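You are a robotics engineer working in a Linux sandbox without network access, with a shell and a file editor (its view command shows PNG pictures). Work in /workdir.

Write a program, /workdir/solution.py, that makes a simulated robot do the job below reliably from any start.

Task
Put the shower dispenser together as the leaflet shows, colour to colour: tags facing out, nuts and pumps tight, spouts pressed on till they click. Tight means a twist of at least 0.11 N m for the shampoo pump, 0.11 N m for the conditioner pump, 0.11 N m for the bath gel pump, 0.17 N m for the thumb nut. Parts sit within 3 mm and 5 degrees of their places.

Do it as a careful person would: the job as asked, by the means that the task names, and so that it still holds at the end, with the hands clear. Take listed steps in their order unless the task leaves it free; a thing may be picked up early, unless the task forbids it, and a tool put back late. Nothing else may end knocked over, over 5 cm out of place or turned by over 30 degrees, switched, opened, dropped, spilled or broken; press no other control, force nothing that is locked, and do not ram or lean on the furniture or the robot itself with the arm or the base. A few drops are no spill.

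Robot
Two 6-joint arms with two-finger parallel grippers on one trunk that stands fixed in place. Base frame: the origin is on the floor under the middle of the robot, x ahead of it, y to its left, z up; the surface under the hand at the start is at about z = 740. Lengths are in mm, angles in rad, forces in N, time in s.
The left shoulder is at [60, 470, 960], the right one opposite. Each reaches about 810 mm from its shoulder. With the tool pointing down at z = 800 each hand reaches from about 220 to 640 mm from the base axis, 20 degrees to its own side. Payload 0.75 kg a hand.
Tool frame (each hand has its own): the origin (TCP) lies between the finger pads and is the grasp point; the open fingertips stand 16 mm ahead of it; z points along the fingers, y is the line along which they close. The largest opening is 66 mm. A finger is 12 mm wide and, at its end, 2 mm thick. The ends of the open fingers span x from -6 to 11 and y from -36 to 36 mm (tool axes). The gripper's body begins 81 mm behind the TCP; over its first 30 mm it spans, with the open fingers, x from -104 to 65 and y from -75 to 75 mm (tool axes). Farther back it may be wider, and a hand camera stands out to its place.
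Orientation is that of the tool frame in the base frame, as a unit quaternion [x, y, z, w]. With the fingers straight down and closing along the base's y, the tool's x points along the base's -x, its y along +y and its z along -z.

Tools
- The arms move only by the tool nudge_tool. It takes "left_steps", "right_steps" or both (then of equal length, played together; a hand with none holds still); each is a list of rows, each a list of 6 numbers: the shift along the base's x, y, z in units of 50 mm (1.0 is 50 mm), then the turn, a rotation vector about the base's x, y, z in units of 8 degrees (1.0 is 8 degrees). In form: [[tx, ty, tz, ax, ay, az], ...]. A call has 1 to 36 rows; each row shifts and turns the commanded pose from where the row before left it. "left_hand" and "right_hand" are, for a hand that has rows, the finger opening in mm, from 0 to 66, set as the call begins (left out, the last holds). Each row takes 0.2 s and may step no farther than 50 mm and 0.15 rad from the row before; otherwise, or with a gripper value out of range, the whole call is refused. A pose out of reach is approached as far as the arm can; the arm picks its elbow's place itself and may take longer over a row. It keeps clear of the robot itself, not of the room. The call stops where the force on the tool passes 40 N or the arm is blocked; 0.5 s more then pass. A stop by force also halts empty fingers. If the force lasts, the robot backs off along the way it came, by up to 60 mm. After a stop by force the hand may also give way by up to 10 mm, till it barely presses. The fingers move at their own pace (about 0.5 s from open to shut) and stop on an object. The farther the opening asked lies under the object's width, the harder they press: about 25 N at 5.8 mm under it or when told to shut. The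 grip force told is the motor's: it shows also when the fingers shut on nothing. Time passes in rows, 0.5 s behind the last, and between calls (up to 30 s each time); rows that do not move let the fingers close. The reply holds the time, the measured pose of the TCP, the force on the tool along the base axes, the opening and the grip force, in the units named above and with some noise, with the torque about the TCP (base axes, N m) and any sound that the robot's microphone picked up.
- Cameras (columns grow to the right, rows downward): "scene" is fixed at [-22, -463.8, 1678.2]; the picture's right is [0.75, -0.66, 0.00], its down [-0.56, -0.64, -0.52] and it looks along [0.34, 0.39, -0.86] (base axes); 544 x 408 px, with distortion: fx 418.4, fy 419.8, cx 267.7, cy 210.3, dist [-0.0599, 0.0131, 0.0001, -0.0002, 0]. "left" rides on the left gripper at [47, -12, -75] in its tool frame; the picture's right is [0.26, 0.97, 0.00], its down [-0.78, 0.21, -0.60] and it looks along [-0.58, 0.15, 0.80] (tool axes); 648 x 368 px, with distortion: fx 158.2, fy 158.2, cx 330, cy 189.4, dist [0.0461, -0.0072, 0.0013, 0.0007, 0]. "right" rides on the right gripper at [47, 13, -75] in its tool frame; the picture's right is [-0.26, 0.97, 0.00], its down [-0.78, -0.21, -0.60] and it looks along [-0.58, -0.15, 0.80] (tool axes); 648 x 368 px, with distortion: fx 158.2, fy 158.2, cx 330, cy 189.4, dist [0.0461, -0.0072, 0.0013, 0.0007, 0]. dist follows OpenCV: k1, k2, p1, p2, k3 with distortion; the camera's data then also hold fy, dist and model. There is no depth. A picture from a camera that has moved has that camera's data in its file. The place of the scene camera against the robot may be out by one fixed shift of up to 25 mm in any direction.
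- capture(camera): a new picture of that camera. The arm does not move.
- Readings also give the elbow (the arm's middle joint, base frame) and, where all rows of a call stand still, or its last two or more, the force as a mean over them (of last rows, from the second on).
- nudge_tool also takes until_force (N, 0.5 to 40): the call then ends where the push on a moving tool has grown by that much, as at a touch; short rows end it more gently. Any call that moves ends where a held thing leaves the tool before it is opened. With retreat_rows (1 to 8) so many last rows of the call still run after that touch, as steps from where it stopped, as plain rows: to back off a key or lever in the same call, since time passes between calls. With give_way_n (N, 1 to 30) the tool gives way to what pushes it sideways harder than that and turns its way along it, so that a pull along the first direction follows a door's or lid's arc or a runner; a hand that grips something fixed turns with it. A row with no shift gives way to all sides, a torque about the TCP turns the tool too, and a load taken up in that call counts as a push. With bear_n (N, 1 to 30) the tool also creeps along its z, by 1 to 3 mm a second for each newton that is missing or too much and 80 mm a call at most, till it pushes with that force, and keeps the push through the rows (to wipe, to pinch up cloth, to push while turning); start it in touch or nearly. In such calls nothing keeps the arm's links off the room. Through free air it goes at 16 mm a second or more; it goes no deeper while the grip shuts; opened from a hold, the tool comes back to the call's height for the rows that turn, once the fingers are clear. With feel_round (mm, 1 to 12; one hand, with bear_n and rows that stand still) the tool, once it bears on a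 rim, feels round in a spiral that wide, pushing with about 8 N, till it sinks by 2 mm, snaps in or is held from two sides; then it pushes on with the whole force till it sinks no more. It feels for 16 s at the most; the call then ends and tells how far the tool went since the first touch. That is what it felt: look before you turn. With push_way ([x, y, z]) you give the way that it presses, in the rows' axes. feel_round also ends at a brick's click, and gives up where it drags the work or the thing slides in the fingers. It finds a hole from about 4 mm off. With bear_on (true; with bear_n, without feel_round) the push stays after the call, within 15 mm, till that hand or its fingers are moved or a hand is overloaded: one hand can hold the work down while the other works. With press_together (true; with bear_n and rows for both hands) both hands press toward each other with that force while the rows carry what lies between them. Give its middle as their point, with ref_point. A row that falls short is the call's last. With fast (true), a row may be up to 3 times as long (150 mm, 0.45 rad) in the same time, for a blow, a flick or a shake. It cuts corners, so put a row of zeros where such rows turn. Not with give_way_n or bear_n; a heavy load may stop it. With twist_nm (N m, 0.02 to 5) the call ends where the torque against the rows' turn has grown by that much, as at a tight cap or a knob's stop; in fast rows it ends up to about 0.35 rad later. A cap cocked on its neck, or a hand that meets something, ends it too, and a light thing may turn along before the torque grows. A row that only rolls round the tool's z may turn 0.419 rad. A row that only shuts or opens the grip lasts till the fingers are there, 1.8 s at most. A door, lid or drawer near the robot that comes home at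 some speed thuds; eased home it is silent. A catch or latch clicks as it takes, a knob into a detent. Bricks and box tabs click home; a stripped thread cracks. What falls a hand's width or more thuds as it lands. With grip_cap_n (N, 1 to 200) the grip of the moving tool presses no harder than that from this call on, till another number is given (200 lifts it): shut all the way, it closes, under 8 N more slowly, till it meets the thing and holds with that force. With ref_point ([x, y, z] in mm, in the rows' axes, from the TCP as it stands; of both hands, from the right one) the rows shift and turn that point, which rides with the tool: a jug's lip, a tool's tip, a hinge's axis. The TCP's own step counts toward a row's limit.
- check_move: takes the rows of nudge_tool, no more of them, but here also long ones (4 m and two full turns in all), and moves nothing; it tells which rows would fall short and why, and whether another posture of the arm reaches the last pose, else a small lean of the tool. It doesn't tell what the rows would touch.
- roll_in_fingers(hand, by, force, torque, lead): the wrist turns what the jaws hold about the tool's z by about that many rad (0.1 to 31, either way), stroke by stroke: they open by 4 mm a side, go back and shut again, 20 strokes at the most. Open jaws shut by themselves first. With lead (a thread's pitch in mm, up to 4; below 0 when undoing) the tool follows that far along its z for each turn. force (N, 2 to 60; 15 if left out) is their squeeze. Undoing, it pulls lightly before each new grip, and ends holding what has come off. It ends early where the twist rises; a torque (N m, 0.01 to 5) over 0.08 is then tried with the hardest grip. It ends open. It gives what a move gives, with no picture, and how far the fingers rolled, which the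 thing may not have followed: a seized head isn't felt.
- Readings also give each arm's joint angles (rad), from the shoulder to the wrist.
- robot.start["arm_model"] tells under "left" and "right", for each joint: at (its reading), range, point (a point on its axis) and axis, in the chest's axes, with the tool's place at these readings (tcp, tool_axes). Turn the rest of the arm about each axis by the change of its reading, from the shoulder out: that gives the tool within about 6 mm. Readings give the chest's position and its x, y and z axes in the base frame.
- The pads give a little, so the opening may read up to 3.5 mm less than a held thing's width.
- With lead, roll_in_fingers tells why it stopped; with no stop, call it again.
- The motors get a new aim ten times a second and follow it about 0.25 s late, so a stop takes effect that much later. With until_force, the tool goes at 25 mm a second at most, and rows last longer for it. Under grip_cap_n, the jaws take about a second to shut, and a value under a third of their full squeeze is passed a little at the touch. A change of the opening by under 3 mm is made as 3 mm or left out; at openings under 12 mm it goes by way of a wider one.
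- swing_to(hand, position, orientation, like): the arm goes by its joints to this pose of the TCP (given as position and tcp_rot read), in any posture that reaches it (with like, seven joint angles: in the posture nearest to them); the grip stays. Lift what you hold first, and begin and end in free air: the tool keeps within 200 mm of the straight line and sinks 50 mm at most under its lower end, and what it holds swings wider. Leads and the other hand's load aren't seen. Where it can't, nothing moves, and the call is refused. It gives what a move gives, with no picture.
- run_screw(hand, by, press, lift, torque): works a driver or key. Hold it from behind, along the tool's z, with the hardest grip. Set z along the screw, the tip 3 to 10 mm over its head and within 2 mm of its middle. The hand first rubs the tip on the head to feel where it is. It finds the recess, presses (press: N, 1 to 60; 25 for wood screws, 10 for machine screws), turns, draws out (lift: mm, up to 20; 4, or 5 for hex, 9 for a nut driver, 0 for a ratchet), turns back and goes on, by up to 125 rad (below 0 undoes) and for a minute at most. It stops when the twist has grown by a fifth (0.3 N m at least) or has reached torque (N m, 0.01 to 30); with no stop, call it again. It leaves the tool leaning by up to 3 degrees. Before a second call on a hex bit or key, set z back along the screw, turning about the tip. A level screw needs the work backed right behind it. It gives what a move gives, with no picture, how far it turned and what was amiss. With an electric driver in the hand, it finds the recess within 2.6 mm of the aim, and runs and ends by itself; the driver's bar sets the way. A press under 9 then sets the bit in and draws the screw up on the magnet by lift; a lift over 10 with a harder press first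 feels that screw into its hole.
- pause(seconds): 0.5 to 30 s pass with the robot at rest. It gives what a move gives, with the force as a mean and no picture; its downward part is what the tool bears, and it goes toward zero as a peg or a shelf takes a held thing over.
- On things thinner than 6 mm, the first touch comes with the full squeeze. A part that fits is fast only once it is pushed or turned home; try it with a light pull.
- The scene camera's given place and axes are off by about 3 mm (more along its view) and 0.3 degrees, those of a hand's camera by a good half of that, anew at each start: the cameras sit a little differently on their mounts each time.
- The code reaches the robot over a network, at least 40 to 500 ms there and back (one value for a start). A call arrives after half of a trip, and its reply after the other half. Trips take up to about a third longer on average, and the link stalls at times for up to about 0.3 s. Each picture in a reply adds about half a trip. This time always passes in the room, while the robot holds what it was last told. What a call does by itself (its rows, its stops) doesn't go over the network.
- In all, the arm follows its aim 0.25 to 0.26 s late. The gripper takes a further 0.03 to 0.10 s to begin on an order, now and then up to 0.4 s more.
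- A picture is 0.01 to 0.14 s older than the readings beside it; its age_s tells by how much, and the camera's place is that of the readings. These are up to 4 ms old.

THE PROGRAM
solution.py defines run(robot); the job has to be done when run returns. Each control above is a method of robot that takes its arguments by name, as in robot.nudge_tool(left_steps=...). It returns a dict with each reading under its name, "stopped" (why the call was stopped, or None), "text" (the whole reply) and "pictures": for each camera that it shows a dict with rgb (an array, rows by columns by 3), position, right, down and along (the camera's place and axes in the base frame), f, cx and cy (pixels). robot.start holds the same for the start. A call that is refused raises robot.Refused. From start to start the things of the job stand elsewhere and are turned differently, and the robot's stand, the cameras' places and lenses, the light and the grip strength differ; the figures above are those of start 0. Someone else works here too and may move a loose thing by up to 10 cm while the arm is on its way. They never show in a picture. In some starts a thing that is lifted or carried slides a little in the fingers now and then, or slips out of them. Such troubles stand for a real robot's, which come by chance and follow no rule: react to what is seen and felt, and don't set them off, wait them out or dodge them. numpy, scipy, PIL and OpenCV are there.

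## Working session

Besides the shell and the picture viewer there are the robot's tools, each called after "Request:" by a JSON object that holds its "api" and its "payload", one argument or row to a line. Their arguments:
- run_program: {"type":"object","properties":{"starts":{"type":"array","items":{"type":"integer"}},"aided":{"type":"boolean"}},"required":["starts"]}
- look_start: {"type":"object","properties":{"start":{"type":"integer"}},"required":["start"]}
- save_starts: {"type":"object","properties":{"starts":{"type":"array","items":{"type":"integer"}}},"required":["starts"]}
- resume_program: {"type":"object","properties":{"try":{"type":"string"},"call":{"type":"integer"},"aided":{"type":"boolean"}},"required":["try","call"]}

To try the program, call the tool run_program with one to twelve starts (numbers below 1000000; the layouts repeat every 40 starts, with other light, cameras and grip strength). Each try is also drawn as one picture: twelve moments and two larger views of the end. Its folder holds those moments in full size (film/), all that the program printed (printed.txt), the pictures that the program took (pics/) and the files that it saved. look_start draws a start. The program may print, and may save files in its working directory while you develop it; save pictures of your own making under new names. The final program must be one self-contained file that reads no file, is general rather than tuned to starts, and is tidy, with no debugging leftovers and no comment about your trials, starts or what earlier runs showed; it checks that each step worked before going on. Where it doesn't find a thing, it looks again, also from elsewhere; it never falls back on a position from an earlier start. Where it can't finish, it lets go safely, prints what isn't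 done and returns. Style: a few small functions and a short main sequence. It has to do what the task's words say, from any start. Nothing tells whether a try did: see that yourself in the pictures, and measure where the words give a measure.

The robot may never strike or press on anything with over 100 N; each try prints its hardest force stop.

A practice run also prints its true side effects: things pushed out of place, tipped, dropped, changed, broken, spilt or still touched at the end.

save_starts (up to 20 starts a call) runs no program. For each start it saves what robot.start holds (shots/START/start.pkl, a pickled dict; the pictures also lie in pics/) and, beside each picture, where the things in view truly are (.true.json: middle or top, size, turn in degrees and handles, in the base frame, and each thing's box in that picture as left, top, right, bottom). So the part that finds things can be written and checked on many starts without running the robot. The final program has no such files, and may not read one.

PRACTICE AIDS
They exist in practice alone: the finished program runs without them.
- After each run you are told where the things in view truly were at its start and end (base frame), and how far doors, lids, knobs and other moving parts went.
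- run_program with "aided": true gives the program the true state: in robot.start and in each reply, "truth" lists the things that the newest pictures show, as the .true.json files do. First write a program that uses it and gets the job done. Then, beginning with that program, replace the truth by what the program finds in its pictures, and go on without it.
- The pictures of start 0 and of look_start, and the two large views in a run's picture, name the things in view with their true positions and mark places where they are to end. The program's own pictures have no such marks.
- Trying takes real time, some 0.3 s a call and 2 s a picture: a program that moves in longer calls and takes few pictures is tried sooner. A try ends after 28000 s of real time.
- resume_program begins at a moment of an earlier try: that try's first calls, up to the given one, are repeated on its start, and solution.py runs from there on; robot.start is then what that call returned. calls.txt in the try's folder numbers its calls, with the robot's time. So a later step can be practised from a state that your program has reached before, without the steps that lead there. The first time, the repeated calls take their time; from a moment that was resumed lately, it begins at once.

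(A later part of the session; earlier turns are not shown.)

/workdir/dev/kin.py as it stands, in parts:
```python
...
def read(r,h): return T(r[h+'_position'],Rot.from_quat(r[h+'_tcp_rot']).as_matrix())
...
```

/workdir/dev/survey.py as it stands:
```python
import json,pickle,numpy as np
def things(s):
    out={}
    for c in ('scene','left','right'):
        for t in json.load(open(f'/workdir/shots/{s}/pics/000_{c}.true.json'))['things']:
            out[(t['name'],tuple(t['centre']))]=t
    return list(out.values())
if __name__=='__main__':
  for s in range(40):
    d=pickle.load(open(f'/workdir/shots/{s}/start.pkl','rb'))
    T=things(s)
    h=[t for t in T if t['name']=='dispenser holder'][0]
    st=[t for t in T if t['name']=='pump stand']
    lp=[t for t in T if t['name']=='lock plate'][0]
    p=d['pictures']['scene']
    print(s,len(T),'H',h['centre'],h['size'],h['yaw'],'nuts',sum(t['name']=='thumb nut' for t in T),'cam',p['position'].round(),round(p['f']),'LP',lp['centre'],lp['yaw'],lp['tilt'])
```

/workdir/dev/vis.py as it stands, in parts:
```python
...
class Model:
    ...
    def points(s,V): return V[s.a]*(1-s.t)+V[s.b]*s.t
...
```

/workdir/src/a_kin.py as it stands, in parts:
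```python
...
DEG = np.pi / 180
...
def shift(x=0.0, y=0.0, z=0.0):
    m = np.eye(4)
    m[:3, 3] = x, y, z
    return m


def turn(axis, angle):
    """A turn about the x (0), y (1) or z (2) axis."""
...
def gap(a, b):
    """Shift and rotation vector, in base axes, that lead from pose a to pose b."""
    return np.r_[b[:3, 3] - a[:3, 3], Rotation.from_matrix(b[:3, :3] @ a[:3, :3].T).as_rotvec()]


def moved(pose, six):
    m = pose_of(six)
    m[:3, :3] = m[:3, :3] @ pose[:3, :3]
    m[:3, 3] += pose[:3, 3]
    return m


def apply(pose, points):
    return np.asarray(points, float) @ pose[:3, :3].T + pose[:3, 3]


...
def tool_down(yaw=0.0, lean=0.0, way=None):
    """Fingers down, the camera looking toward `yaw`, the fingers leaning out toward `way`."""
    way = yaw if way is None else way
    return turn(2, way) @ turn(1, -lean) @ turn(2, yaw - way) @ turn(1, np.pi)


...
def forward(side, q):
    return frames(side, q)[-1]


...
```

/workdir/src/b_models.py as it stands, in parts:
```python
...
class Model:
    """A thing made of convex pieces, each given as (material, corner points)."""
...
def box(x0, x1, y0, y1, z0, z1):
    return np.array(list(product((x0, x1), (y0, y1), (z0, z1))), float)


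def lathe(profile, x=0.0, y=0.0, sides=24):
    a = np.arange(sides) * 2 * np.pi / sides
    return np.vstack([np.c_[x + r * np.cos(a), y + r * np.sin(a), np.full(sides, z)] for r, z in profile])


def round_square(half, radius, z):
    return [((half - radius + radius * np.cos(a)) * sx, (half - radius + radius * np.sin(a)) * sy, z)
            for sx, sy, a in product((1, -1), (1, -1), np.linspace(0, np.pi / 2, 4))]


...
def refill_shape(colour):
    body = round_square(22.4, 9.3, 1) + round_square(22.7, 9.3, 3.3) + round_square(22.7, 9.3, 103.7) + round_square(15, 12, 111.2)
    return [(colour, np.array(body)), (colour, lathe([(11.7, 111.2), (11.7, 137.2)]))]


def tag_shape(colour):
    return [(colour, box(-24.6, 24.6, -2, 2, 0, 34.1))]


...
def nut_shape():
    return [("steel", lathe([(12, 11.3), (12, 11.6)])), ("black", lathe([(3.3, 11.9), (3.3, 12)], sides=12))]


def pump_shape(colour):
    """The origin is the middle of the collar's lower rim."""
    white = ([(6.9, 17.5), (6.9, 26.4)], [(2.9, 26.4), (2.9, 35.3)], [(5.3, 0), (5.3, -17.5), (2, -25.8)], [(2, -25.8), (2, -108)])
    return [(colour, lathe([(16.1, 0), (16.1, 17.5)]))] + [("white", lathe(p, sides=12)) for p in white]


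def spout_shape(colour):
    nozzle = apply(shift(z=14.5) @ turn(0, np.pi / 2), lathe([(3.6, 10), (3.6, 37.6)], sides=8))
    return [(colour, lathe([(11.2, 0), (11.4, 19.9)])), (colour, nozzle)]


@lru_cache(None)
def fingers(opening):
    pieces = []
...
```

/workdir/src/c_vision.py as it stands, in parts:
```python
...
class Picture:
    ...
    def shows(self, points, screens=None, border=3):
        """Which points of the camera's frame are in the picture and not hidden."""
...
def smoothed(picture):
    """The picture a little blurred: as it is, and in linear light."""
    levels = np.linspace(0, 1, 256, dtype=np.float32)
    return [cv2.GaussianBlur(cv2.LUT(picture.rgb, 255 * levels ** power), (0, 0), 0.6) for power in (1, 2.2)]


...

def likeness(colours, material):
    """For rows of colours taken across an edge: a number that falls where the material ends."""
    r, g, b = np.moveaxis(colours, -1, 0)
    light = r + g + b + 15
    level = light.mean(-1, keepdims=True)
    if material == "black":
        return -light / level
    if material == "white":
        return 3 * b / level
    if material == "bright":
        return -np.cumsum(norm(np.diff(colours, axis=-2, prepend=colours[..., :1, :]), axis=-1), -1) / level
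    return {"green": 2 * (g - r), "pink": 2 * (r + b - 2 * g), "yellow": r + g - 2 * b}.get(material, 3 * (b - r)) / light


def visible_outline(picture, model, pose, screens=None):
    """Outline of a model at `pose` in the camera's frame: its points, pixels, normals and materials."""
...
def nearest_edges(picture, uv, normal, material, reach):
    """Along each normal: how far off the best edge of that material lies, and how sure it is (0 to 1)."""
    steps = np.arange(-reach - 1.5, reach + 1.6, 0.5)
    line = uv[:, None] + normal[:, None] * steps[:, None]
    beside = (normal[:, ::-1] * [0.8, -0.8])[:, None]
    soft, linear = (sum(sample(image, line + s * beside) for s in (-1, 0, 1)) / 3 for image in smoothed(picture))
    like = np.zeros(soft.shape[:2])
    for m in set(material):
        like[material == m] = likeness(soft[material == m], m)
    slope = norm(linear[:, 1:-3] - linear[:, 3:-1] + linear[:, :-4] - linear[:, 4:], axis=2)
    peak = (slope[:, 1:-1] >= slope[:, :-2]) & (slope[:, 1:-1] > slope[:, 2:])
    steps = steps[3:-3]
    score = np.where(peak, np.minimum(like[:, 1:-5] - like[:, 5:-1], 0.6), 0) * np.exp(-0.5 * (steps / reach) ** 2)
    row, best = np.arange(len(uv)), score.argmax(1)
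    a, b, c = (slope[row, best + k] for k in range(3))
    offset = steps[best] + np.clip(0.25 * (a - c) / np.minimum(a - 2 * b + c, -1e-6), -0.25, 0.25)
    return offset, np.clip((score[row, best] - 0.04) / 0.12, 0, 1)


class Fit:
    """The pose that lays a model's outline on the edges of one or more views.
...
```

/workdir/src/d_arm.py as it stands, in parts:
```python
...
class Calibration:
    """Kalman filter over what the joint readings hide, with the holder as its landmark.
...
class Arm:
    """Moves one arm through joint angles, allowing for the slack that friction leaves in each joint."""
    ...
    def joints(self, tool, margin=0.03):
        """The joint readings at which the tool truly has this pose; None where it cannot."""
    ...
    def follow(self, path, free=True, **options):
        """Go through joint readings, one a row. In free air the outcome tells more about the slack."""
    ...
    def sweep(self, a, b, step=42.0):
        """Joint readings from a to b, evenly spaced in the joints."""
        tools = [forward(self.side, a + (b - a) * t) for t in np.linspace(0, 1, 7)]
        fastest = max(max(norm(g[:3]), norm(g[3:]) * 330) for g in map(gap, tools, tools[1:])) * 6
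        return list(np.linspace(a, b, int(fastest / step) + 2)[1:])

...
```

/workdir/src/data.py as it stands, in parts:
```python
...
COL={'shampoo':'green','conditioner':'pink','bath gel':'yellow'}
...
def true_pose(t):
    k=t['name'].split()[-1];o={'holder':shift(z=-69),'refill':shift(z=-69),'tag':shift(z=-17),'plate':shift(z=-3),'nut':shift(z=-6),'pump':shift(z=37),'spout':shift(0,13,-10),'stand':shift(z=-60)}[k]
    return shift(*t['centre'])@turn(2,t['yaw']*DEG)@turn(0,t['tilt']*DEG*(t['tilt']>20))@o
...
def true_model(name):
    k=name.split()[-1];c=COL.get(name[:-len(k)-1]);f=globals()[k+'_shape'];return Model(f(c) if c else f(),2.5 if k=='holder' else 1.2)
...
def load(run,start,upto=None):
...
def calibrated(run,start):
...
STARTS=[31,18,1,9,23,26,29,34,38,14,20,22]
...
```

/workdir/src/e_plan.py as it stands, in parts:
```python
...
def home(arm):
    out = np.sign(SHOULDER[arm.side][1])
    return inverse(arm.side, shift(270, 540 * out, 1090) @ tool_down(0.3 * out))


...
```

View /workdir/view/a.png

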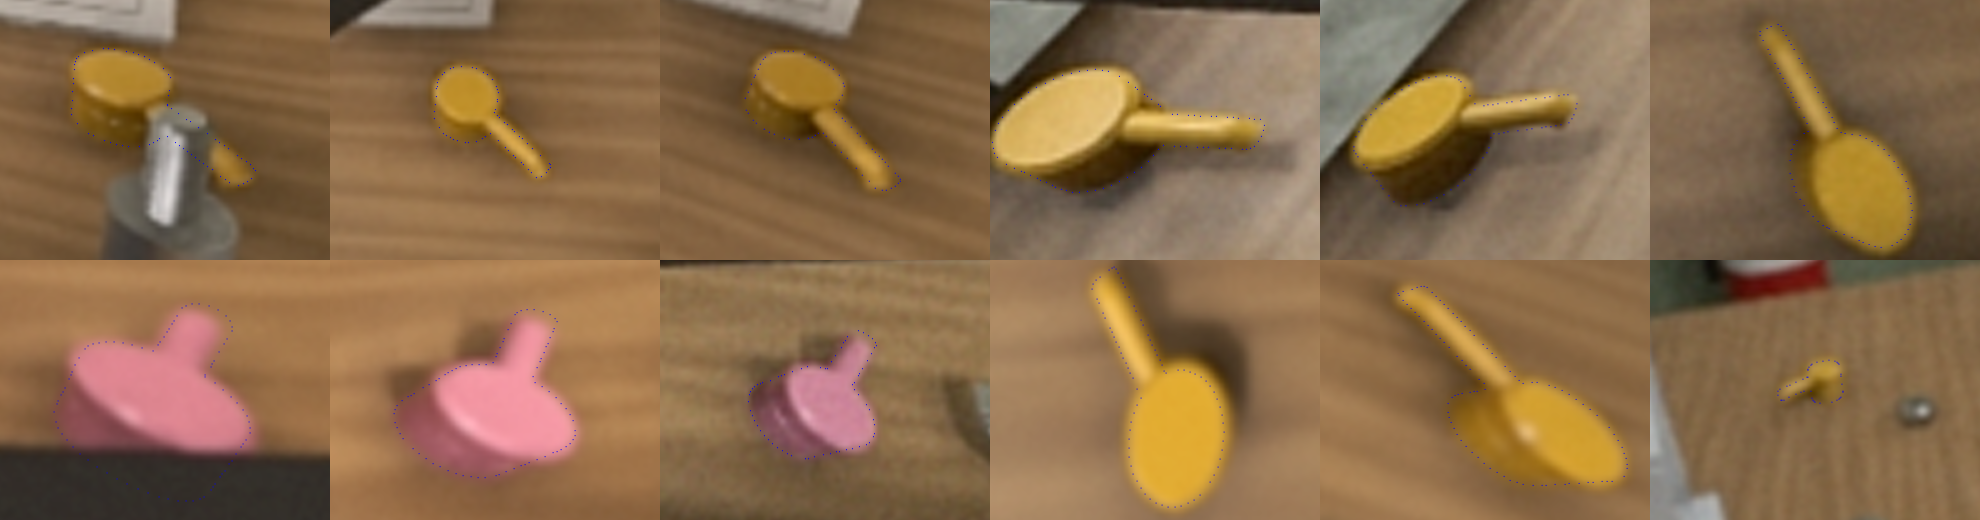

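```bash
cd /workdir/src; export OMP_NUM_THREADS=1 OPENBLAS_NUM_THREADS=1; cat > t_shape.py <<'E'
from data import *
import c_vision
def spout_s(g,c):
    ring=lambda r,y,z,tilt=0:apply(shift(0,-y,z)@turn(0,np.pi/2+tilt),lathe([(r,0)],sides=8))
    return [(c,lathe([(g['r0'],g['z0']),(g['r0'],g['z1'])])),(c,lathe([(g['r1'],g['z1']),(g['r1'],g['z2']),(g['r2'],20)])),(c,np.r_[ring(g['n0'],10,g['nz0']),ring(g['n1'],g['l1'],g['nz1'])]),(c,np.r_[ring(g['n1'],g['l1'],g['nz1']),ring(g['n2'],g['l2'],g['nz2'],.8)])]
def refill_s(g,c):
    b=round_square(g['h0'],g['rr'],g['z0'])+round_square(g['h'],g['rr'],g['z1'])+round_square(g['h'],g['rr'],g['z2'])+round_square(g['h3'],g['h3']-g['r3'],g['z3'])
    return [(c,np.array(b)),(c,lathe([(g['rn'],g['z3']),(g['rn'],g['z4'])]))]
def tag_s(g,c): return [(c,np.r_[box(-g['x'],g['x'],-g['y'],g['y'],g['c'],g['z']-g['c']),box(g['c']-g['x'],g['x']-g['c'],-g['y'],g['y'],0,g['z'])])]
def nut_s(g,c): return [("steel",lathe([(g['r'],g['z']-g['t']),(g['r'],g['z'])])),("black",lathe([(g['h'],g['hz']-.1),(g['h'],g['hz'])],sides=12))]
def pump_s(g,c):
    W=([(g['u1'],g['uh']),(g['u1'],g['uz1'])],[(g['u2'],g['uz1']),(g['u2'],g['uz2'])],[(g['u3'],0),(g['u3'],g['uz3']),(g['u4'],g['uz4'])],[(g['u4'],g['uz4']),(g['u4'],g['uz5'])])
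    return [(c,lathe([(g['ur'],0),(g['ur'],g['uh0']),(g['ur1'],g['uh'])]))]+[("white",lathe(p,sides=12)) for p in W]
G=dict(spout=dict(r0=11.4,z0=0,z1=15,r1=12.4,z2=19,r2=11.8,n0=3.3,nz0=15,n1=3,l1=33,nz1=15,n2=2.6,l2=36.5,nz2=12.5),
 refill=dict(h0=22,rr=9.3,z0=.5,h=22.7,z1=3.3,z2=103.7,h3=15,r3=3,z3=111.2,rn=11.7,z4=137.2),tag=dict(x=25,y=2,z=34,c=1.5),nut=dict(r=12,z=11.6,t=1.1,h=3.3,hz=12),
 pump=dict(u1=6.9,uh=17.5,uh0=16,ur1=15,uz1=26.4,u2=2.9,uz2=35.3,u3=5.3,uz3=-17.5,u4=2,uz4=-25.8,uz5=-108,ur=16.1))
kind=sys.argv[1];g=G[kind];build=globals()[kind+'_s'];V=[]
c_vision.smoothed=lru_cache(None)(c_vision.smoothed.__wrapped__)
for s in STARTS:
    P,T,cal,arms=calibrated(30,s);found=[(n,M) for n,M in pickle.load(open(f'/workdir/view/found_{s}.pkl','rb')) if M is not None and n.split()[-1] in('refill','holder',kind)]
    for n,M in found:
        if not n.endswith(kind): continue
        if kind!='pump': M=min([true_pose(t) for t in T if t['name']==n],key=lambda N:norm((N-M)[:2,3]))
        m=true_model(n);ps=sorted([p for p in P[1:] if p.shows(apply(inv(p.pose)@M,m.points[::30]),p.screens+[(true_model(o),inv(p.pose)@N) for o,N in found if o!=n]).mean()>.95],key=lambda p:norm((p.pose-M)[:3,3]))
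        for p in ps[:2]:
            f=Fit([(p,inv(p.pose),[])],m,M,[4,4,1,*[.08 if kind=='pump' else .005]*2,.1],about=shift(*M[:3,3]))
            if f.share>.4: V.append([p,COL.get(n[:-len(kind)-1]),f.pose,M])
def score(g,keep=False):
    ms={c:Model(build(g,c),1.2) for c in {v[1] for v in V}};S=[];H=[]
    for v in V:
        p,c,M,M0=v;M=shift(z=(M0-M)[2,3])@M;f=Fit([(p,inv(p.pose),[])],ms[c],M,[4,4,.7,*[.08 if kind=='pump' else .003]*2,.1],(3,),about=shift(*M[:3,3]))
        if keep: v[2]=f.pose
        _,uv,n,mat=visible_outline(p,ms[c],inv(p.pose)@f.pose,[]);o,w=nearest_edges(p,uv,n,mat,3);S.append(np.mean(w*np.exp(-o**2/2/.7**2)));H.append(f.share)
    return np.mean(S),np.mean(H),np.min(H)
best=score(g,1);print(len(V),best)
for step in(.8,.5,.4,.25):
    for k in g:
        a,b=[score({**g,k:g[k]+d})[0] for d in(-step,step)];c=a-2*best[0]+b
        d=np.clip(step*(a-b)/2/c,-1.5*step,1.5*step) if c<-1e-3 else step*np.sign(b-a)*(abs(b-a)>1.5e-3)
        g[k]=round(float(g[k]+d),2);best=score(g,1)
print(kind,best,g)
E
(timeout 550 python3 t_shape.py spout > /tmp/o1 2>&1;timeout 200 python3 t_shape.py tag >> /tmp/o1 2>&1; timeout 200 python3 t_shape.py nut >> /tmp/o1 2>&1) & (timeout 280 python3 t_shape.py refill > /tmp/o2 2>&1; timeout 280 python3 t_shape.py pump >> /tmp/o2 2>&1); wait; cat /tmp/o1 /tmp/o2
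```

```text
68 (np.float64(0.5205955834579457), np.float64(0.7766333036788053), np.float64(0.36363636363636365))
spout (np.float64(0.5639328166444966), np.float64(0.8001974784896424), np.float64(0.4470588235294118)) {'r0': 11.39, 'z0': 0.54, 'z1': 16.2, 'r1': 11.74, 'z2': 19.0, 'r2': 11.23, 'n0': 3.3, 'nz0': 15.83, 'n1': 2.75, 'l1': 32.84, 'nz1': 15.77, 'n2': 2.52, 'l2': 36.38, 'nz2': 12.16}
71 (np.float64(0.4867034312477768), np.float64(0.7619711200849839), np.float64(0.3548387096774194))
tag (np.float64(0.5171354309186985), np.float64(0.7872036555883452), np.float64(0.3333333333333333)) {'x': 25.27, 'y': 1.87, 'z': 32.24, 'c': 1.86}
45 (np.float64(0.744056594318388), np.float64(0.9128655322613285), np.float64(0.4794520547945205))
nut (np.float64(0.7548153470984174), np.float64(0.9117748670470838), np.float64(0.5072463768115942)) {'r': 11.89, 'z': 11.19, 't': 1.98, 'h': 3.38, 'hz': 11.35}
67 (np.float64(0.6915481469798707), np.float64(0.8964050789996636), np.float64(0.6825396825396826))
refill (np.float64(0.7126721933482443), np.float64(0.9134644726219644), np.float64(0.6850393700787402)) {'h0': 21.62, 'rr': 9.69, 'z0': 0.52, 'h': 22.72, 'z1': 3.08, 'z2': 104.22, 'h3': 15.8, 'r3': 3.0, 'z3': 111.1, 'rn': 11.81, 'z4': 136.49}
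67 (np.float64(0.7085717194395529), np.float64(0.8267345042128708), np.float64(0.44387755102040816))
pump (np.float64(0.7184830469346699), np.float64(0.8324085787635712), np.float64(0.4182692307692308)) {'u1': 6.62, 'uh': 17.68, 'uh0': 16.01, 'ur1': 14.66, 'uz1': 25.6, 'u2': 2.97, 'uz2': 35.02, 'u3': 5.17, 'uz3': -17.5, 'u4': 2.03, 'uz4': -25.75, 'uz5': -108.28, 'ur': 16.02}
```

```bash
cd /workdir/src; export OMP_NUM_THREADS=1 OPENBLAS_NUM_THREADS=1; python3 - <<'E'
s=open('b_models.py').read()
a=s.index('def spout_shape');b=s.index('@lru_cache(None)\ndef fingers')
s=s[:a]+'''def spout_shape(colour):
    root, bend, mouth = (apply(shift(0, -y, z) @ turn(0, tilt * DEG), lathe([(r, 0)], sides=8))
                         for r, y, z, tilt in ((3.3, 10, 15.8, 90), (2.8, 32.8, 15.8, 90), (2.5, 36.4, 12.2, 135)))
    return [(colour, lathe([(11.4, 0.3), (11.9, 19), (11.4, 20)])), (colour, np.r_[root, bend]), (colour, np.r_[bend, mouth])]


'''+s[b:]
s=s.replace("round_square(22.4, 9.3, 1) + round_square(22.7, 9.3, 3.3) + round_square(22.7, 9.3, 103.7) + round_square(15, 12, 111.2)","round_square(21.6, 9.6, 0.5) + round_square(22.8, 9.6, 3) + round_square(22.8, 9.6, 104) + round_square(15.6, 12.6, 111.2)")
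s=s.replace("lathe([(11.7, 111.2), (11.7, 137.2)])","lathe([(11.8, 111.2), (11.8, 137.2)])")
s=s.replace("[(colour, box(-24.6, 24.6, -2, 2, 0, 34.1))]","[(colour, np.r_[box(-25, 25, -2, 2, 1.8, 31.7), box(-23.2, 23.2, -2, 2, 0, 33.5)])]")
s=s.replace('lathe([(12, 11.3), (12, 11.6)])), ("black", lathe([(3.3, 11.9), (3.3, 12)]','lathe([(11.9, 10.2), (11.9, 11.5)])), ("black", lathe([(3.4, 11.6), (3.4, 11.7)]')
s=s.replace("[(6.9, 17.5), (6.9, 26.4)], [(2.9, 26.4), (2.9, 35.3)], [(5.3, 0), (5.3, -17.5)","[(6.7, 17.6), (6.7, 26)], [(3, 26), (3, 35.2)], [(5.2, 0), (5.2, -17.5)").replace("lathe([(16.1, 0), (16.1, 17.5)])","lathe([(16.1, 0), (16.1, 16), (14.8, 17.6)])")
open('b_models.py','w').write(s)
s=open('c_vision.py').read()
s=s.replace('''    slope = norm(linear[:, 1:-3] - linear[:, 3:-1] + linear[:, :-4] - linear[:, 4:], axis=2)
''','''    slope = norm(linear[:, 1:-3] - linear[:, 3:-1] + linear[:, :-4] - linear[:, 4:], axis=2)
''').replace('''        like[material == m] = likeness(soft[material == m], m)
''','''        like[material == m] = likeness(soft[material == m], m)
        if m in HUE:
            linear[material == m] += GAIN[0] * (linear[material == m] @ HUE[m])[..., None] * HUE[m]
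''').replace('def likeness(','''GAIN=[0]
HUE = {"green": np.array([-0.35, 0.81, -0.47]), "pink": np.array([0.35, -0.81, 0.47]), "yellow": np.array([0.08, 0.27, -0.96])}


def likeness(''')
open('c_vision.py','w').write(s)
E
cat > t_edge.py <<'E'
from data import *
import c_vision
V=[];rng=np.random.default_rng(0)
for s in STARTS:
    P,T,cal,arms=calibrated(30,s);found=[(n,M) for n,M in pickle.load(open(f'/workdir/view/found_{s}.pkl','rb')) if M is not None and n.split()[-1] in('refill','holder','tag','spout','pump')]
    for n,M in found:
        kind=n.split()[-1]
        if kind=='holder': continue
        if kind!='pump': M=min([true_pose(t) for t in T if t['name']==n],key=lambda N:norm((N-M)[:2,3]))
        m=true_model(n);ps=sorted([p for p in P[1:] if p.shows(apply(inv(p.pose)@M,m.points[::30]),p.screens+[(true_model(o),inv(p.pose)@N) for o,N in found if o!=n]).mean()>.95],key=lambda p:norm((p.pose-M)[:3,3]))
        V+=[(p,n,M,moved(M,np.r_[rng.normal(size=2)*2,0,0,0,rng.normal()*.03])) for p in ps[:3]]
for gain in (0,2,5,12):
    c_vision.GAIN[0]=gain;R={}
    for p,n,M,G in V:
        f=Fit([(p,inv(p.pose),[])],true_model(n),G,[4,4,.7,*[.08 if 'pump' in n else .005]*2,.1],about=shift(*M[:3,3]));g=gap(M,f.pose);R.setdefault(n,[]).append((f.share*100,norm(g[:2]),abs(g[5])/DEG))
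    print(gain,*[f'{n[0]}{n.split()[-1][:2]} {np.mean(r,0)[0]:.0f}/{np.percentile(r,5,0)[0]:.0f} {np.mean(r,0)[1]:.2f} {np.mean(r,0)[2]:.1f} |' for n,r in sorted(R.items())])
E
python3 t_edge.py
```

```text
0 bpu 82/63 0.79 0.7 | bre 88/77 2.07 1.3 | bsp 66/39 1.33 1.3 | bta 75/49 2.52 1.0 | cpu 80/48 0.82 0.3 | cre 91/84 1.24 0.9 | csp 79/62 1.16 0.7 | cta 79/59 1.42 0.7 | spu 77/22 1.07 0.7 | sre 91/73 1.74 1.6 | ssp 83/26 1.26 1.2 | sta 71/47 2.09 0.8 |
2 bpu 83/63 0.82 0.7 | bre 90/81 2.11 0.7 | bsp 68/39 1.32 1.3 | bta 77/49 2.39 0.9 | cpu 81/49 0.86 0.4 | cre 93/84 1.20 0.9 | csp 82/62 1.19 0.8 | cta 81/59 1.42 0.5 | spu 77/23 1.08 0.7 | sre 92/77 1.78 1.1 | ssp 85/35 1.27 0.8 | sta 73/52 1.99 0.7 |
5 bpu 84/63 0.84 0.8 | bre 91/81 2.13 0.8 | bsp 70/42 1.31 1.2 | bta 77/44 2.33 0.9 | cpu 81/50 0.89 0.4 | cre 94/85 1.21 1.0 | csp 85/64 1.18 0.8 | cta 83/61 1.37 0.6 | spu 77/24 1.08 0.7 | sre 92/79 1.88 1.0 | ssp 85/48 1.30 0.7 | sta 74/52 1.99 0.7 |
12 bpu 84/64 0.86 0.8 | bre 91/82 2.14 0.9 | bsp 73/49 1.29 1.1 | bta 77/46 2.25 0.9 | cpu 81/50 0.94 0.4 | cre 93/83 1.26 1.1 | csp 85/67 1.19 0.9 | cta 82/61 1.32 0.5 | spu 76/24 1.08 0.7 | sre 89/75 2.11 1.1 | ssp 83/46 1.32 0.7 | sta 76/50 2.00 0.8 |
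```

```bash
cd /workdir/src; python3 - <<'E'
s=open('c_vision.py').read()
s=s.replace('''GAIN=[0]
HUE = {"green": np.array([-0.35, 0.81, -0.47]), "pink": np.array([0.35, -0.81, 0.47]), "yellow": np.array([0.08, 0.27, -0.96])}
''','''HUE = {"green": (-0.7, 1.6, -0.9), "pink": (0.7, -1.6, 0.9), "yellow": (0.2, 0.75, -2.7)}
''').replace("GAIN[0] * ","")
open('c_vision.py','w').write(s)
E
cat ../old/src_v1/t_slab.py | head -8; grep -l check_move ../runs/*/calls.txt; grep -h -i -m3 "short" ../runs/00[4-9]*/printed.txt | cut -c 1-600 | head -5; python3 - <<'E'
import sys; sys.path.insert(0,'/workdir/dev')
from survey import things
print([(s,t['name'].split()[-1],t['centre'][:2],t['yaw']) for s in range(40) for t in things(s) if t['centre'][0]<240])
E
cat > exp.py <<'E'
from e_plan import *
import pickle
def run(robot):
    cal=Calibration();L,R=[Arm(robot,s,cal) for s in('left','right')]
    for a in(L,R): a.follow(a.sweep(a.q,home(a)))
    L.follow(L.sweep(L.q,L.joints(shift(380,250,900)@tool_down())),opening=60);out=[]
    def probe(y,z,yaw,lean,side):
        O=tool_down(yaw*DEG,lean*DEG)@turn(0,side*DEG);A=forward('left',L.aim);B=shift(330,y,z)@O
        rows=[(gap(A,B)/[50,50,50,8*DEG,8*DEG,8*DEG]).tolist()]+[[-.1,0,0,0,0,0]]*35
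        r=robot.check_move(left_steps=rows);out.append((y,z,yaw,lean,side,r));pickle.dump(out,open('probe.pkl','wb'))
    for z in(764,790,830,870):
        for yaw in(0,-45,-90,-135,-180,90): probe(200,z,yaw,0,0)
    for yaw in(0,-45,-90,-135,90):
        for lean in(-40,-20,20,40): probe(200,764,yaw,lean,0)
    for side in(-20,-10,10,20): probe(200,764,-90,0,side)
    for y in(0,290,380,470): probe(y,764,-90,0,0);probe(y,764,0,0,0)
E
```

```text
from show import *
import pickle
from survey import things
T=[]
for st in(0,1,3,23,5,31):
    d=pickle.load(open(f'/workdir/shots/{st}/start.pkl','rb'))['pictures']['scene'];p=Picture(d)
    y,x=np.meshgrid(np.arange(900,-900,-3),np.arange(1000,-350,-3));C=apply(inv(p.given),np.stack([x,y,0*x+740],-1))
    im=(255*(cv2.remap(d['rgb'],p.pixels(C).astype(np.float32),None,1)[...,::-1]/255)**.6).astype(np.uint8).copy();e=p.given[:3,3]
../runs/004_start0/calls.txt
../runs/009_start50/calls.txt
../runs/013_start3/calls.txt
{'stopped': None, 'text': 'left hand would fall short: row 1 (row 1: the arm is stretched; short by 337.0 mm and 0.0 rad; no clear posture reaches the last pose from here)', 'left hand would fall short': 'row 1 (row 1: the arm is stretched; short by 337.0 mm and 0.0 rad; no clear posture reaches the last pose from here)', 'truth': [{'name': 'dispenser holder', 'centre': [378.0, -17.0, 809.0], 'size': [290.0, 110.0, 138.0], 'yaw': -34.0, 'tilt': 0, 'foot_top_z': [740.0, 878.0]}, {'name': 'shampoo refill', 'centre': [510.0, 406.0, 809.0], 'size': [46.0, 46.0, 138.0], 'yaw': -137.0, 'tilt': 0, 'f
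[(0, 'pump', [236.0, -197.0], -76.0), (1, 'plate', [206.0, 250.0], -94.0), (1, 'pump', [223.0, -276.0], -46.0), (1, 'spout', [230.0, -455.0], 180.0), (1, 'pump', [223.0, -216.0], 155.0), (1, 'nut', [211.0, -296.0], -77.0), (2, 'plate', [236.0, 309.0], -89.0), (5, 'pump', [225.0, -259.0], 19.0), (7, 'nut', [223.0, -25.0], -168.0), (8, 'pump', [220.0, -81.0], 154.0), (8, 'spout', [237.0, -392.0], 36.0), (14, 'spout', [235.0, 34.0], 99.0), (18, 'plate', [212.0, 308.0], -93.0), (18, 'spout', [203.0, -192.0], -117.0), (22, 'plate', [200.0, 290.0], -88.0), (22, 'spout', [230.0, -192.0], -99.0), (23, 'plate', [231.0, 334.0], -110.0), (23, 'nut', [236.0, -346.0], -171.0), (39, 'nut', [232.0, -184.0], -95.0)]
```

Request:
{"api": "run_program", "payload": {
  "starts": [22],
  "aided": true
}}

```text
start 22: the program ran to its end; ended at 14 s after 59 calls; force stops 0; side effects: none; picture: runs/031_start22/film.png
truly, at the start (base frame, mm): dispenser holder middle [343.0, 100.0, 809.0], turned -90.0 degrees; shampoo refill middle [477.0, 303.0, 809.0], turned -170.0 degrees; shampoo tag middle [310.0, 445.0, 762.0], turned -65.0 degrees; conditioner refill middle [490.0, 80.0, 809.0], turned 157.0 degrees; conditioner tag middle [376.0, 304.0, 762.0], turned -65.0 degrees; bath gel refill middle [458.0, 565.0, 809.0], turned 131.0 degrees; bath gel tag middle [343.0, 374.0, 762.0], turned -65.0 degrees; lock plate middle [200.0, 290.0, 755.0], turned -88.0 degrees; shampoo pump middle [310.0, -77.0, 751.0], turned 87.0 degrees; shampoo spout middle [339.0, -349.0, 750.0], turned -45.0 degrees; conditioner pump middle [264.0, -6.0, 754.0], turned -105.0 degrees; conditioner spout middle [230.0, -192.0, 750.0], turned -99.0 degrees; bath gel pump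 middle [412.0, -234.0, 753.0], turned -113.0 degrees; bath gel spout middle [440.0, -78.0, 750.0], turned -155.0 degrees; thumb nut middle [463.0, -13.0, 746.0], turned -2.0 degrees; thumb nut middle [277.0, -143.0, 746.0], turned 12.0 degrees
truly, at the end (base frame, mm): dispenser holder middle [343.0, 100.0, 809.0], turned -90.0 degrees; shampoo refill middle [477.0, 303.0, 809.0], turned -170.0 degrees; shampoo tag middle [310.0, 445.0, 762.0], turned -65.0 degrees; conditioner refill middle [490.0, 80.0, 809.0], turned 157.0 degrees; conditioner tag middle [376.0, 304.0, 762.0], turned -65.0 degrees; bath gel refill middle [458.0, 565.0, 809.0], turned 131.0 degrees; bath gel tag middle [343.0, 374.0, 762.0], turned -65.0 degrees; lock plate middle [200.0, 290.0, 755.0], turned -88.0 degrees; shampoo pump middle [310.0, -77.0, 751.0], turned 87.0 degrees; shampoo spout middle [339.0, -349.0, 750.0], turned -45.0 degrees; conditioner pump middle [264.0, -6.0, 754.0], turned -105.0 degrees; conditioner spout middle [230.0, -192.0, 750.0], turned -99.0 degrees; bath gel pump middle [412.0, -234.0, 753.0], turned -113.0 degrees; bath gel spout middle [440.0, -78.0, 750.0], turned -155.0 degrees; thumb nut middle [463.0, -13.0, 746.0], turned -2.0 degrees; thumb nut middle [277.0, -143.0, 746.0], turned 12.0 degrees
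```

```bash
cd /workdir/runs/031*; cat notes.txt | tail -5; python3 - <<'E'
import pickle
o=pickle.load(open('probe.pkl','rb'))
print({k:str(v)[:700] for k,v in o[2][5].items()})
E
```

```text
{'stopped': 'None', 'text': "left hand would fall short: row 18, 19, 20, 21, 22, 23, 24, 25, 26, 27, 28, 29, 30, 31, 32, 33, 34, 35, 36 (row 18: the arm would meet the robot's body; short by 7.0 mm and 0.0 rad; no clear posture reaches the last pose from here)", 'left hand would fall short': "row 18, 19, 20, 21, 22, 23, 24, 25, 26, 27, 28, 29, 30, 31, 32, 33, 34, 35, 36 (row 18: the arm would meet the robot's body; short by 7.0 mm and 0.0 rad; no clear posture reaches the last pose from here)", 'truth': "[{'name': 'dispenser holder', 'centre': [343.0, 100.0, 809.0], 'size': [290.0, 110.0, 138.0], 'yaw': -90.0, 'tilt': 0, 'foot_top_z': [740.0, 878.0]}, {'name': 'shampoo refill', 'centre': [477.0, 303.0, 809.0], 'size': [46.0, 46.0, 138.0], 'yaw': -170.0, 'tilt': 0, 'foot_top_z': [740.0, 878.0]}, {'name': 'shampoo tag', 'centre': [310.0, 445.0, 762.0], 'size': [50.0, 5.0, 34.0], 'yaw': -65.0, 'tilt': 0, 'foot_top_z': [745.0, 779.0]}, {'name': 'conditioner refill', 'centre': [490.0, 80.0, 809.0], 'size': [46.0, 46.0, 138.0], 'yaw': 157.0, 'tilt': 0, 'foot_top_z': [740.0, 878.0]}, {'name': 'conditioner tag', 'centre': [376.0, 304.0, 762.0], 'size': [50.0, 5.0, 34.0], 'yaw': -65.0, 'tilt': 0, 'fo", 'pictures': '{}'}
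```

```bash
cd /workdir; ls; ls src; wc -l src/*.py; cat src/a_kin.py
```

```text
dev
old
pics
runs
shots
solution.py
src
start0
view
__pycache__
a_kin.py
b_models.py
c_vision.py
d_arm.py
data.py
e_plan.py
exp.py
notes.py
show.py
t_edge.py
t_scan.py
t_shape.py
  130 src/a_kin.py
  229 src/b_models.py
  298 src/c_vision.py
  182 src/d_arm.py
   53 src/data.py
  143 src/e_plan.py
   16 src/exp.py
   41 src/notes.py
   15 src/show.py
   16 src/t_edge.py
   18 src/t_scan.py
   41 src/t_shape.py
 1182 total
import numpy as np
import cv2
from functools import lru_cache
from itertools import product
from numpy.linalg import inv, norm
from scipy.spatial import ConvexHull, cKDTree
from scipy.spatial.transform import Rotation
from notes import note  # DEV

# ---------------------------------------------------------------- poses

TABLE = 740.0
DEG = np.pi / 180
UP = np.array([0.0, 0.0, 1.0])
UNITS = np.array([1, 1, 1, DEG, DEG, DEG])  # DEV


def unit(v):
    return v / (norm(v, axis=-1, keepdims=True) + 1e-12)


def shift(x=0.0, y=0.0, z=0.0):
    m = np.eye(4)
    m[:3, 3] = x, y, z
    return m


def turn(axis, angle):
    """A turn about the x (0), y (1) or z (2) axis."""
    i, j = (axis + 1) % 3, (axis + 2) % 3
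    m = np.eye(4)
    m[i, i] = m[j, j] = np.cos(angle)
    m[j, i] = np.sin(angle)
    m[i, j] = -m[j, i]
    return m


def pose_of(six):
    """The pose given by a shift and a rotation vector."""
    m = shift(*six[:3])
    m[:3, :3] = cv2.Rodrigues(np.array(six[3:], float))[0]
    return m


def six_of(pose):
    return np.r_[pose[:3, 3], Rotation.from_matrix(pose[:3, :3]).as_rotvec()]


def gap(a, b):
    """Shift and rotation vector, in base axes, that lead from pose a to pose b."""
    return np.r_[b[:3, 3] - a[:3, 3], Rotation.from_matrix(b[:3, :3] @ a[:3, :3].T).as_rotvec()]


def moved(pose, six):
    m = pose_of(six)
    m[:3, :3] = m[:3, :3] @ pose[:3, :3]
    m[:3, 3] += pose[:3, 3]
    return m


def apply(pose, points):
    return np.asarray(points, float) @ pose[:3, :3].T + pose[:3, 3]


def on_table(x, y, yaw, z=0.0):
    return shift(x, y, TABLE + z) @ turn(2, yaw)


def yaw_of(pose):
    return np.arctan2(pose[1, 0], pose[0, 0])


def tilt_of(pose):
    return np.arccos(np.clip(pose[2, 2], -1, 1))


def tool_down(yaw=0.0, lean=0.0, way=None):
    """Fingers down, the camera looking toward `yaw`, the fingers leaning out toward `way`."""
    way = yaw if way is None else way
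    return turn(2, way) @ turn(1, -lean) @ turn(2, yaw - way) @ turn(1, np.pi)


# ---------------------------------------------------------------- arm kinematics

SHOULDER = {"left": np.array([60.0, 470.0, 960.0]), "right": np.array([60.0, -470.0, 960.0])}
UPPER, CRANK, FOREARM, HAND = np.hypot(59.55, 300), np.arctan2(59.55, 300), 300.0, 199.8
JOINT_LOW = np.array([-3.054, -1.815, CRANK + 0.17, -3.054, 0.17, -3.054])
JOINT_HIGH = np.array([3.054, 1.2217, 2.75, 3.054, 2.199, 3.054])
JOINT_AXIS = (2, 1, 1, 2, 1, 2)
LINK = (np.eye(4), np.eye(4), shift(59.55, 0, 300), shift(z=FOREARM), np.eye(4), np.eye(4))


def frames(side, q):
    """The frame behind each of the six joints, then that of the tool."""
    out = [shift(*SHOULDER[side])]
    for link, axis, angle in zip(LINK, JOINT_AXIS, q):
        out.append(out[-1] @ link @ turn(axis, angle))
    return np.array(out[1:] + [out[-1] @ shift(z=HAND)])


def forward(side, q):
    return frames(side, q)[-1]


def inverse(side, tool):
    """Joint angles, elbow up, for a tool pose; None where it is too far."""
    wrist = tool[:3, 3] - tool[:3, 2] * HAND - SHOULDER[side]
    cos = (wrist @ wrist - UPPER ** 2 - FOREARM ** 2) / (2 * UPPER * FOREARM)
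    if abs(cos) > 1:
        return None
    bend = np.arccos(cos)
    swing = np.arctan2(wrist[1], wrist[0])
    rise = np.arctan2(norm(wrist[:2]), wrist[2]) - np.arctan2(FOREARM * np.sin(bend), UPPER + FOREARM * cos)
    w = (turn(2, swing) @ turn(1, rise + bend)).T @ tool
    return np.array([swing, rise - CRANK, bend + CRANK, np.arctan2(w[1, 2], w[0, 2]),
                     np.arccos(np.clip(w[2, 2], -1, 1)), np.arctan2(w[2, 1], -w[2, 0])])


def jacobian(side, q):
    f = frames(side, q)
    axes = f[range(6), :3, JOINT_AXIS]
    return np.r_[np.cross(axes, f[6, :3, 3] - f[:6, :3, 3]).T, axes.T]


def weight_torque(q):
    """About what the arm's own weight puts on each joint (N m)."""
    sin, cos = np.sin([q[1] + q[2], q[3], q[4]]), np.cos([q[1] + q[2], q[3], q[4]])
    elbow = 3.75 * sin[0] + 0.9 * (sin[0] * cos[2] + cos[0] * cos[1] * sin[2])
    return np.array([0, elbow + 6.12 * np.sin(q[1] + CRANK), elbow, -0.9 * sin[0] * sin[1] * sin[2],
                     0.9 * (cos[0] * sin[2] + sin[0] * cos[1] * cos[2]), 0])
```

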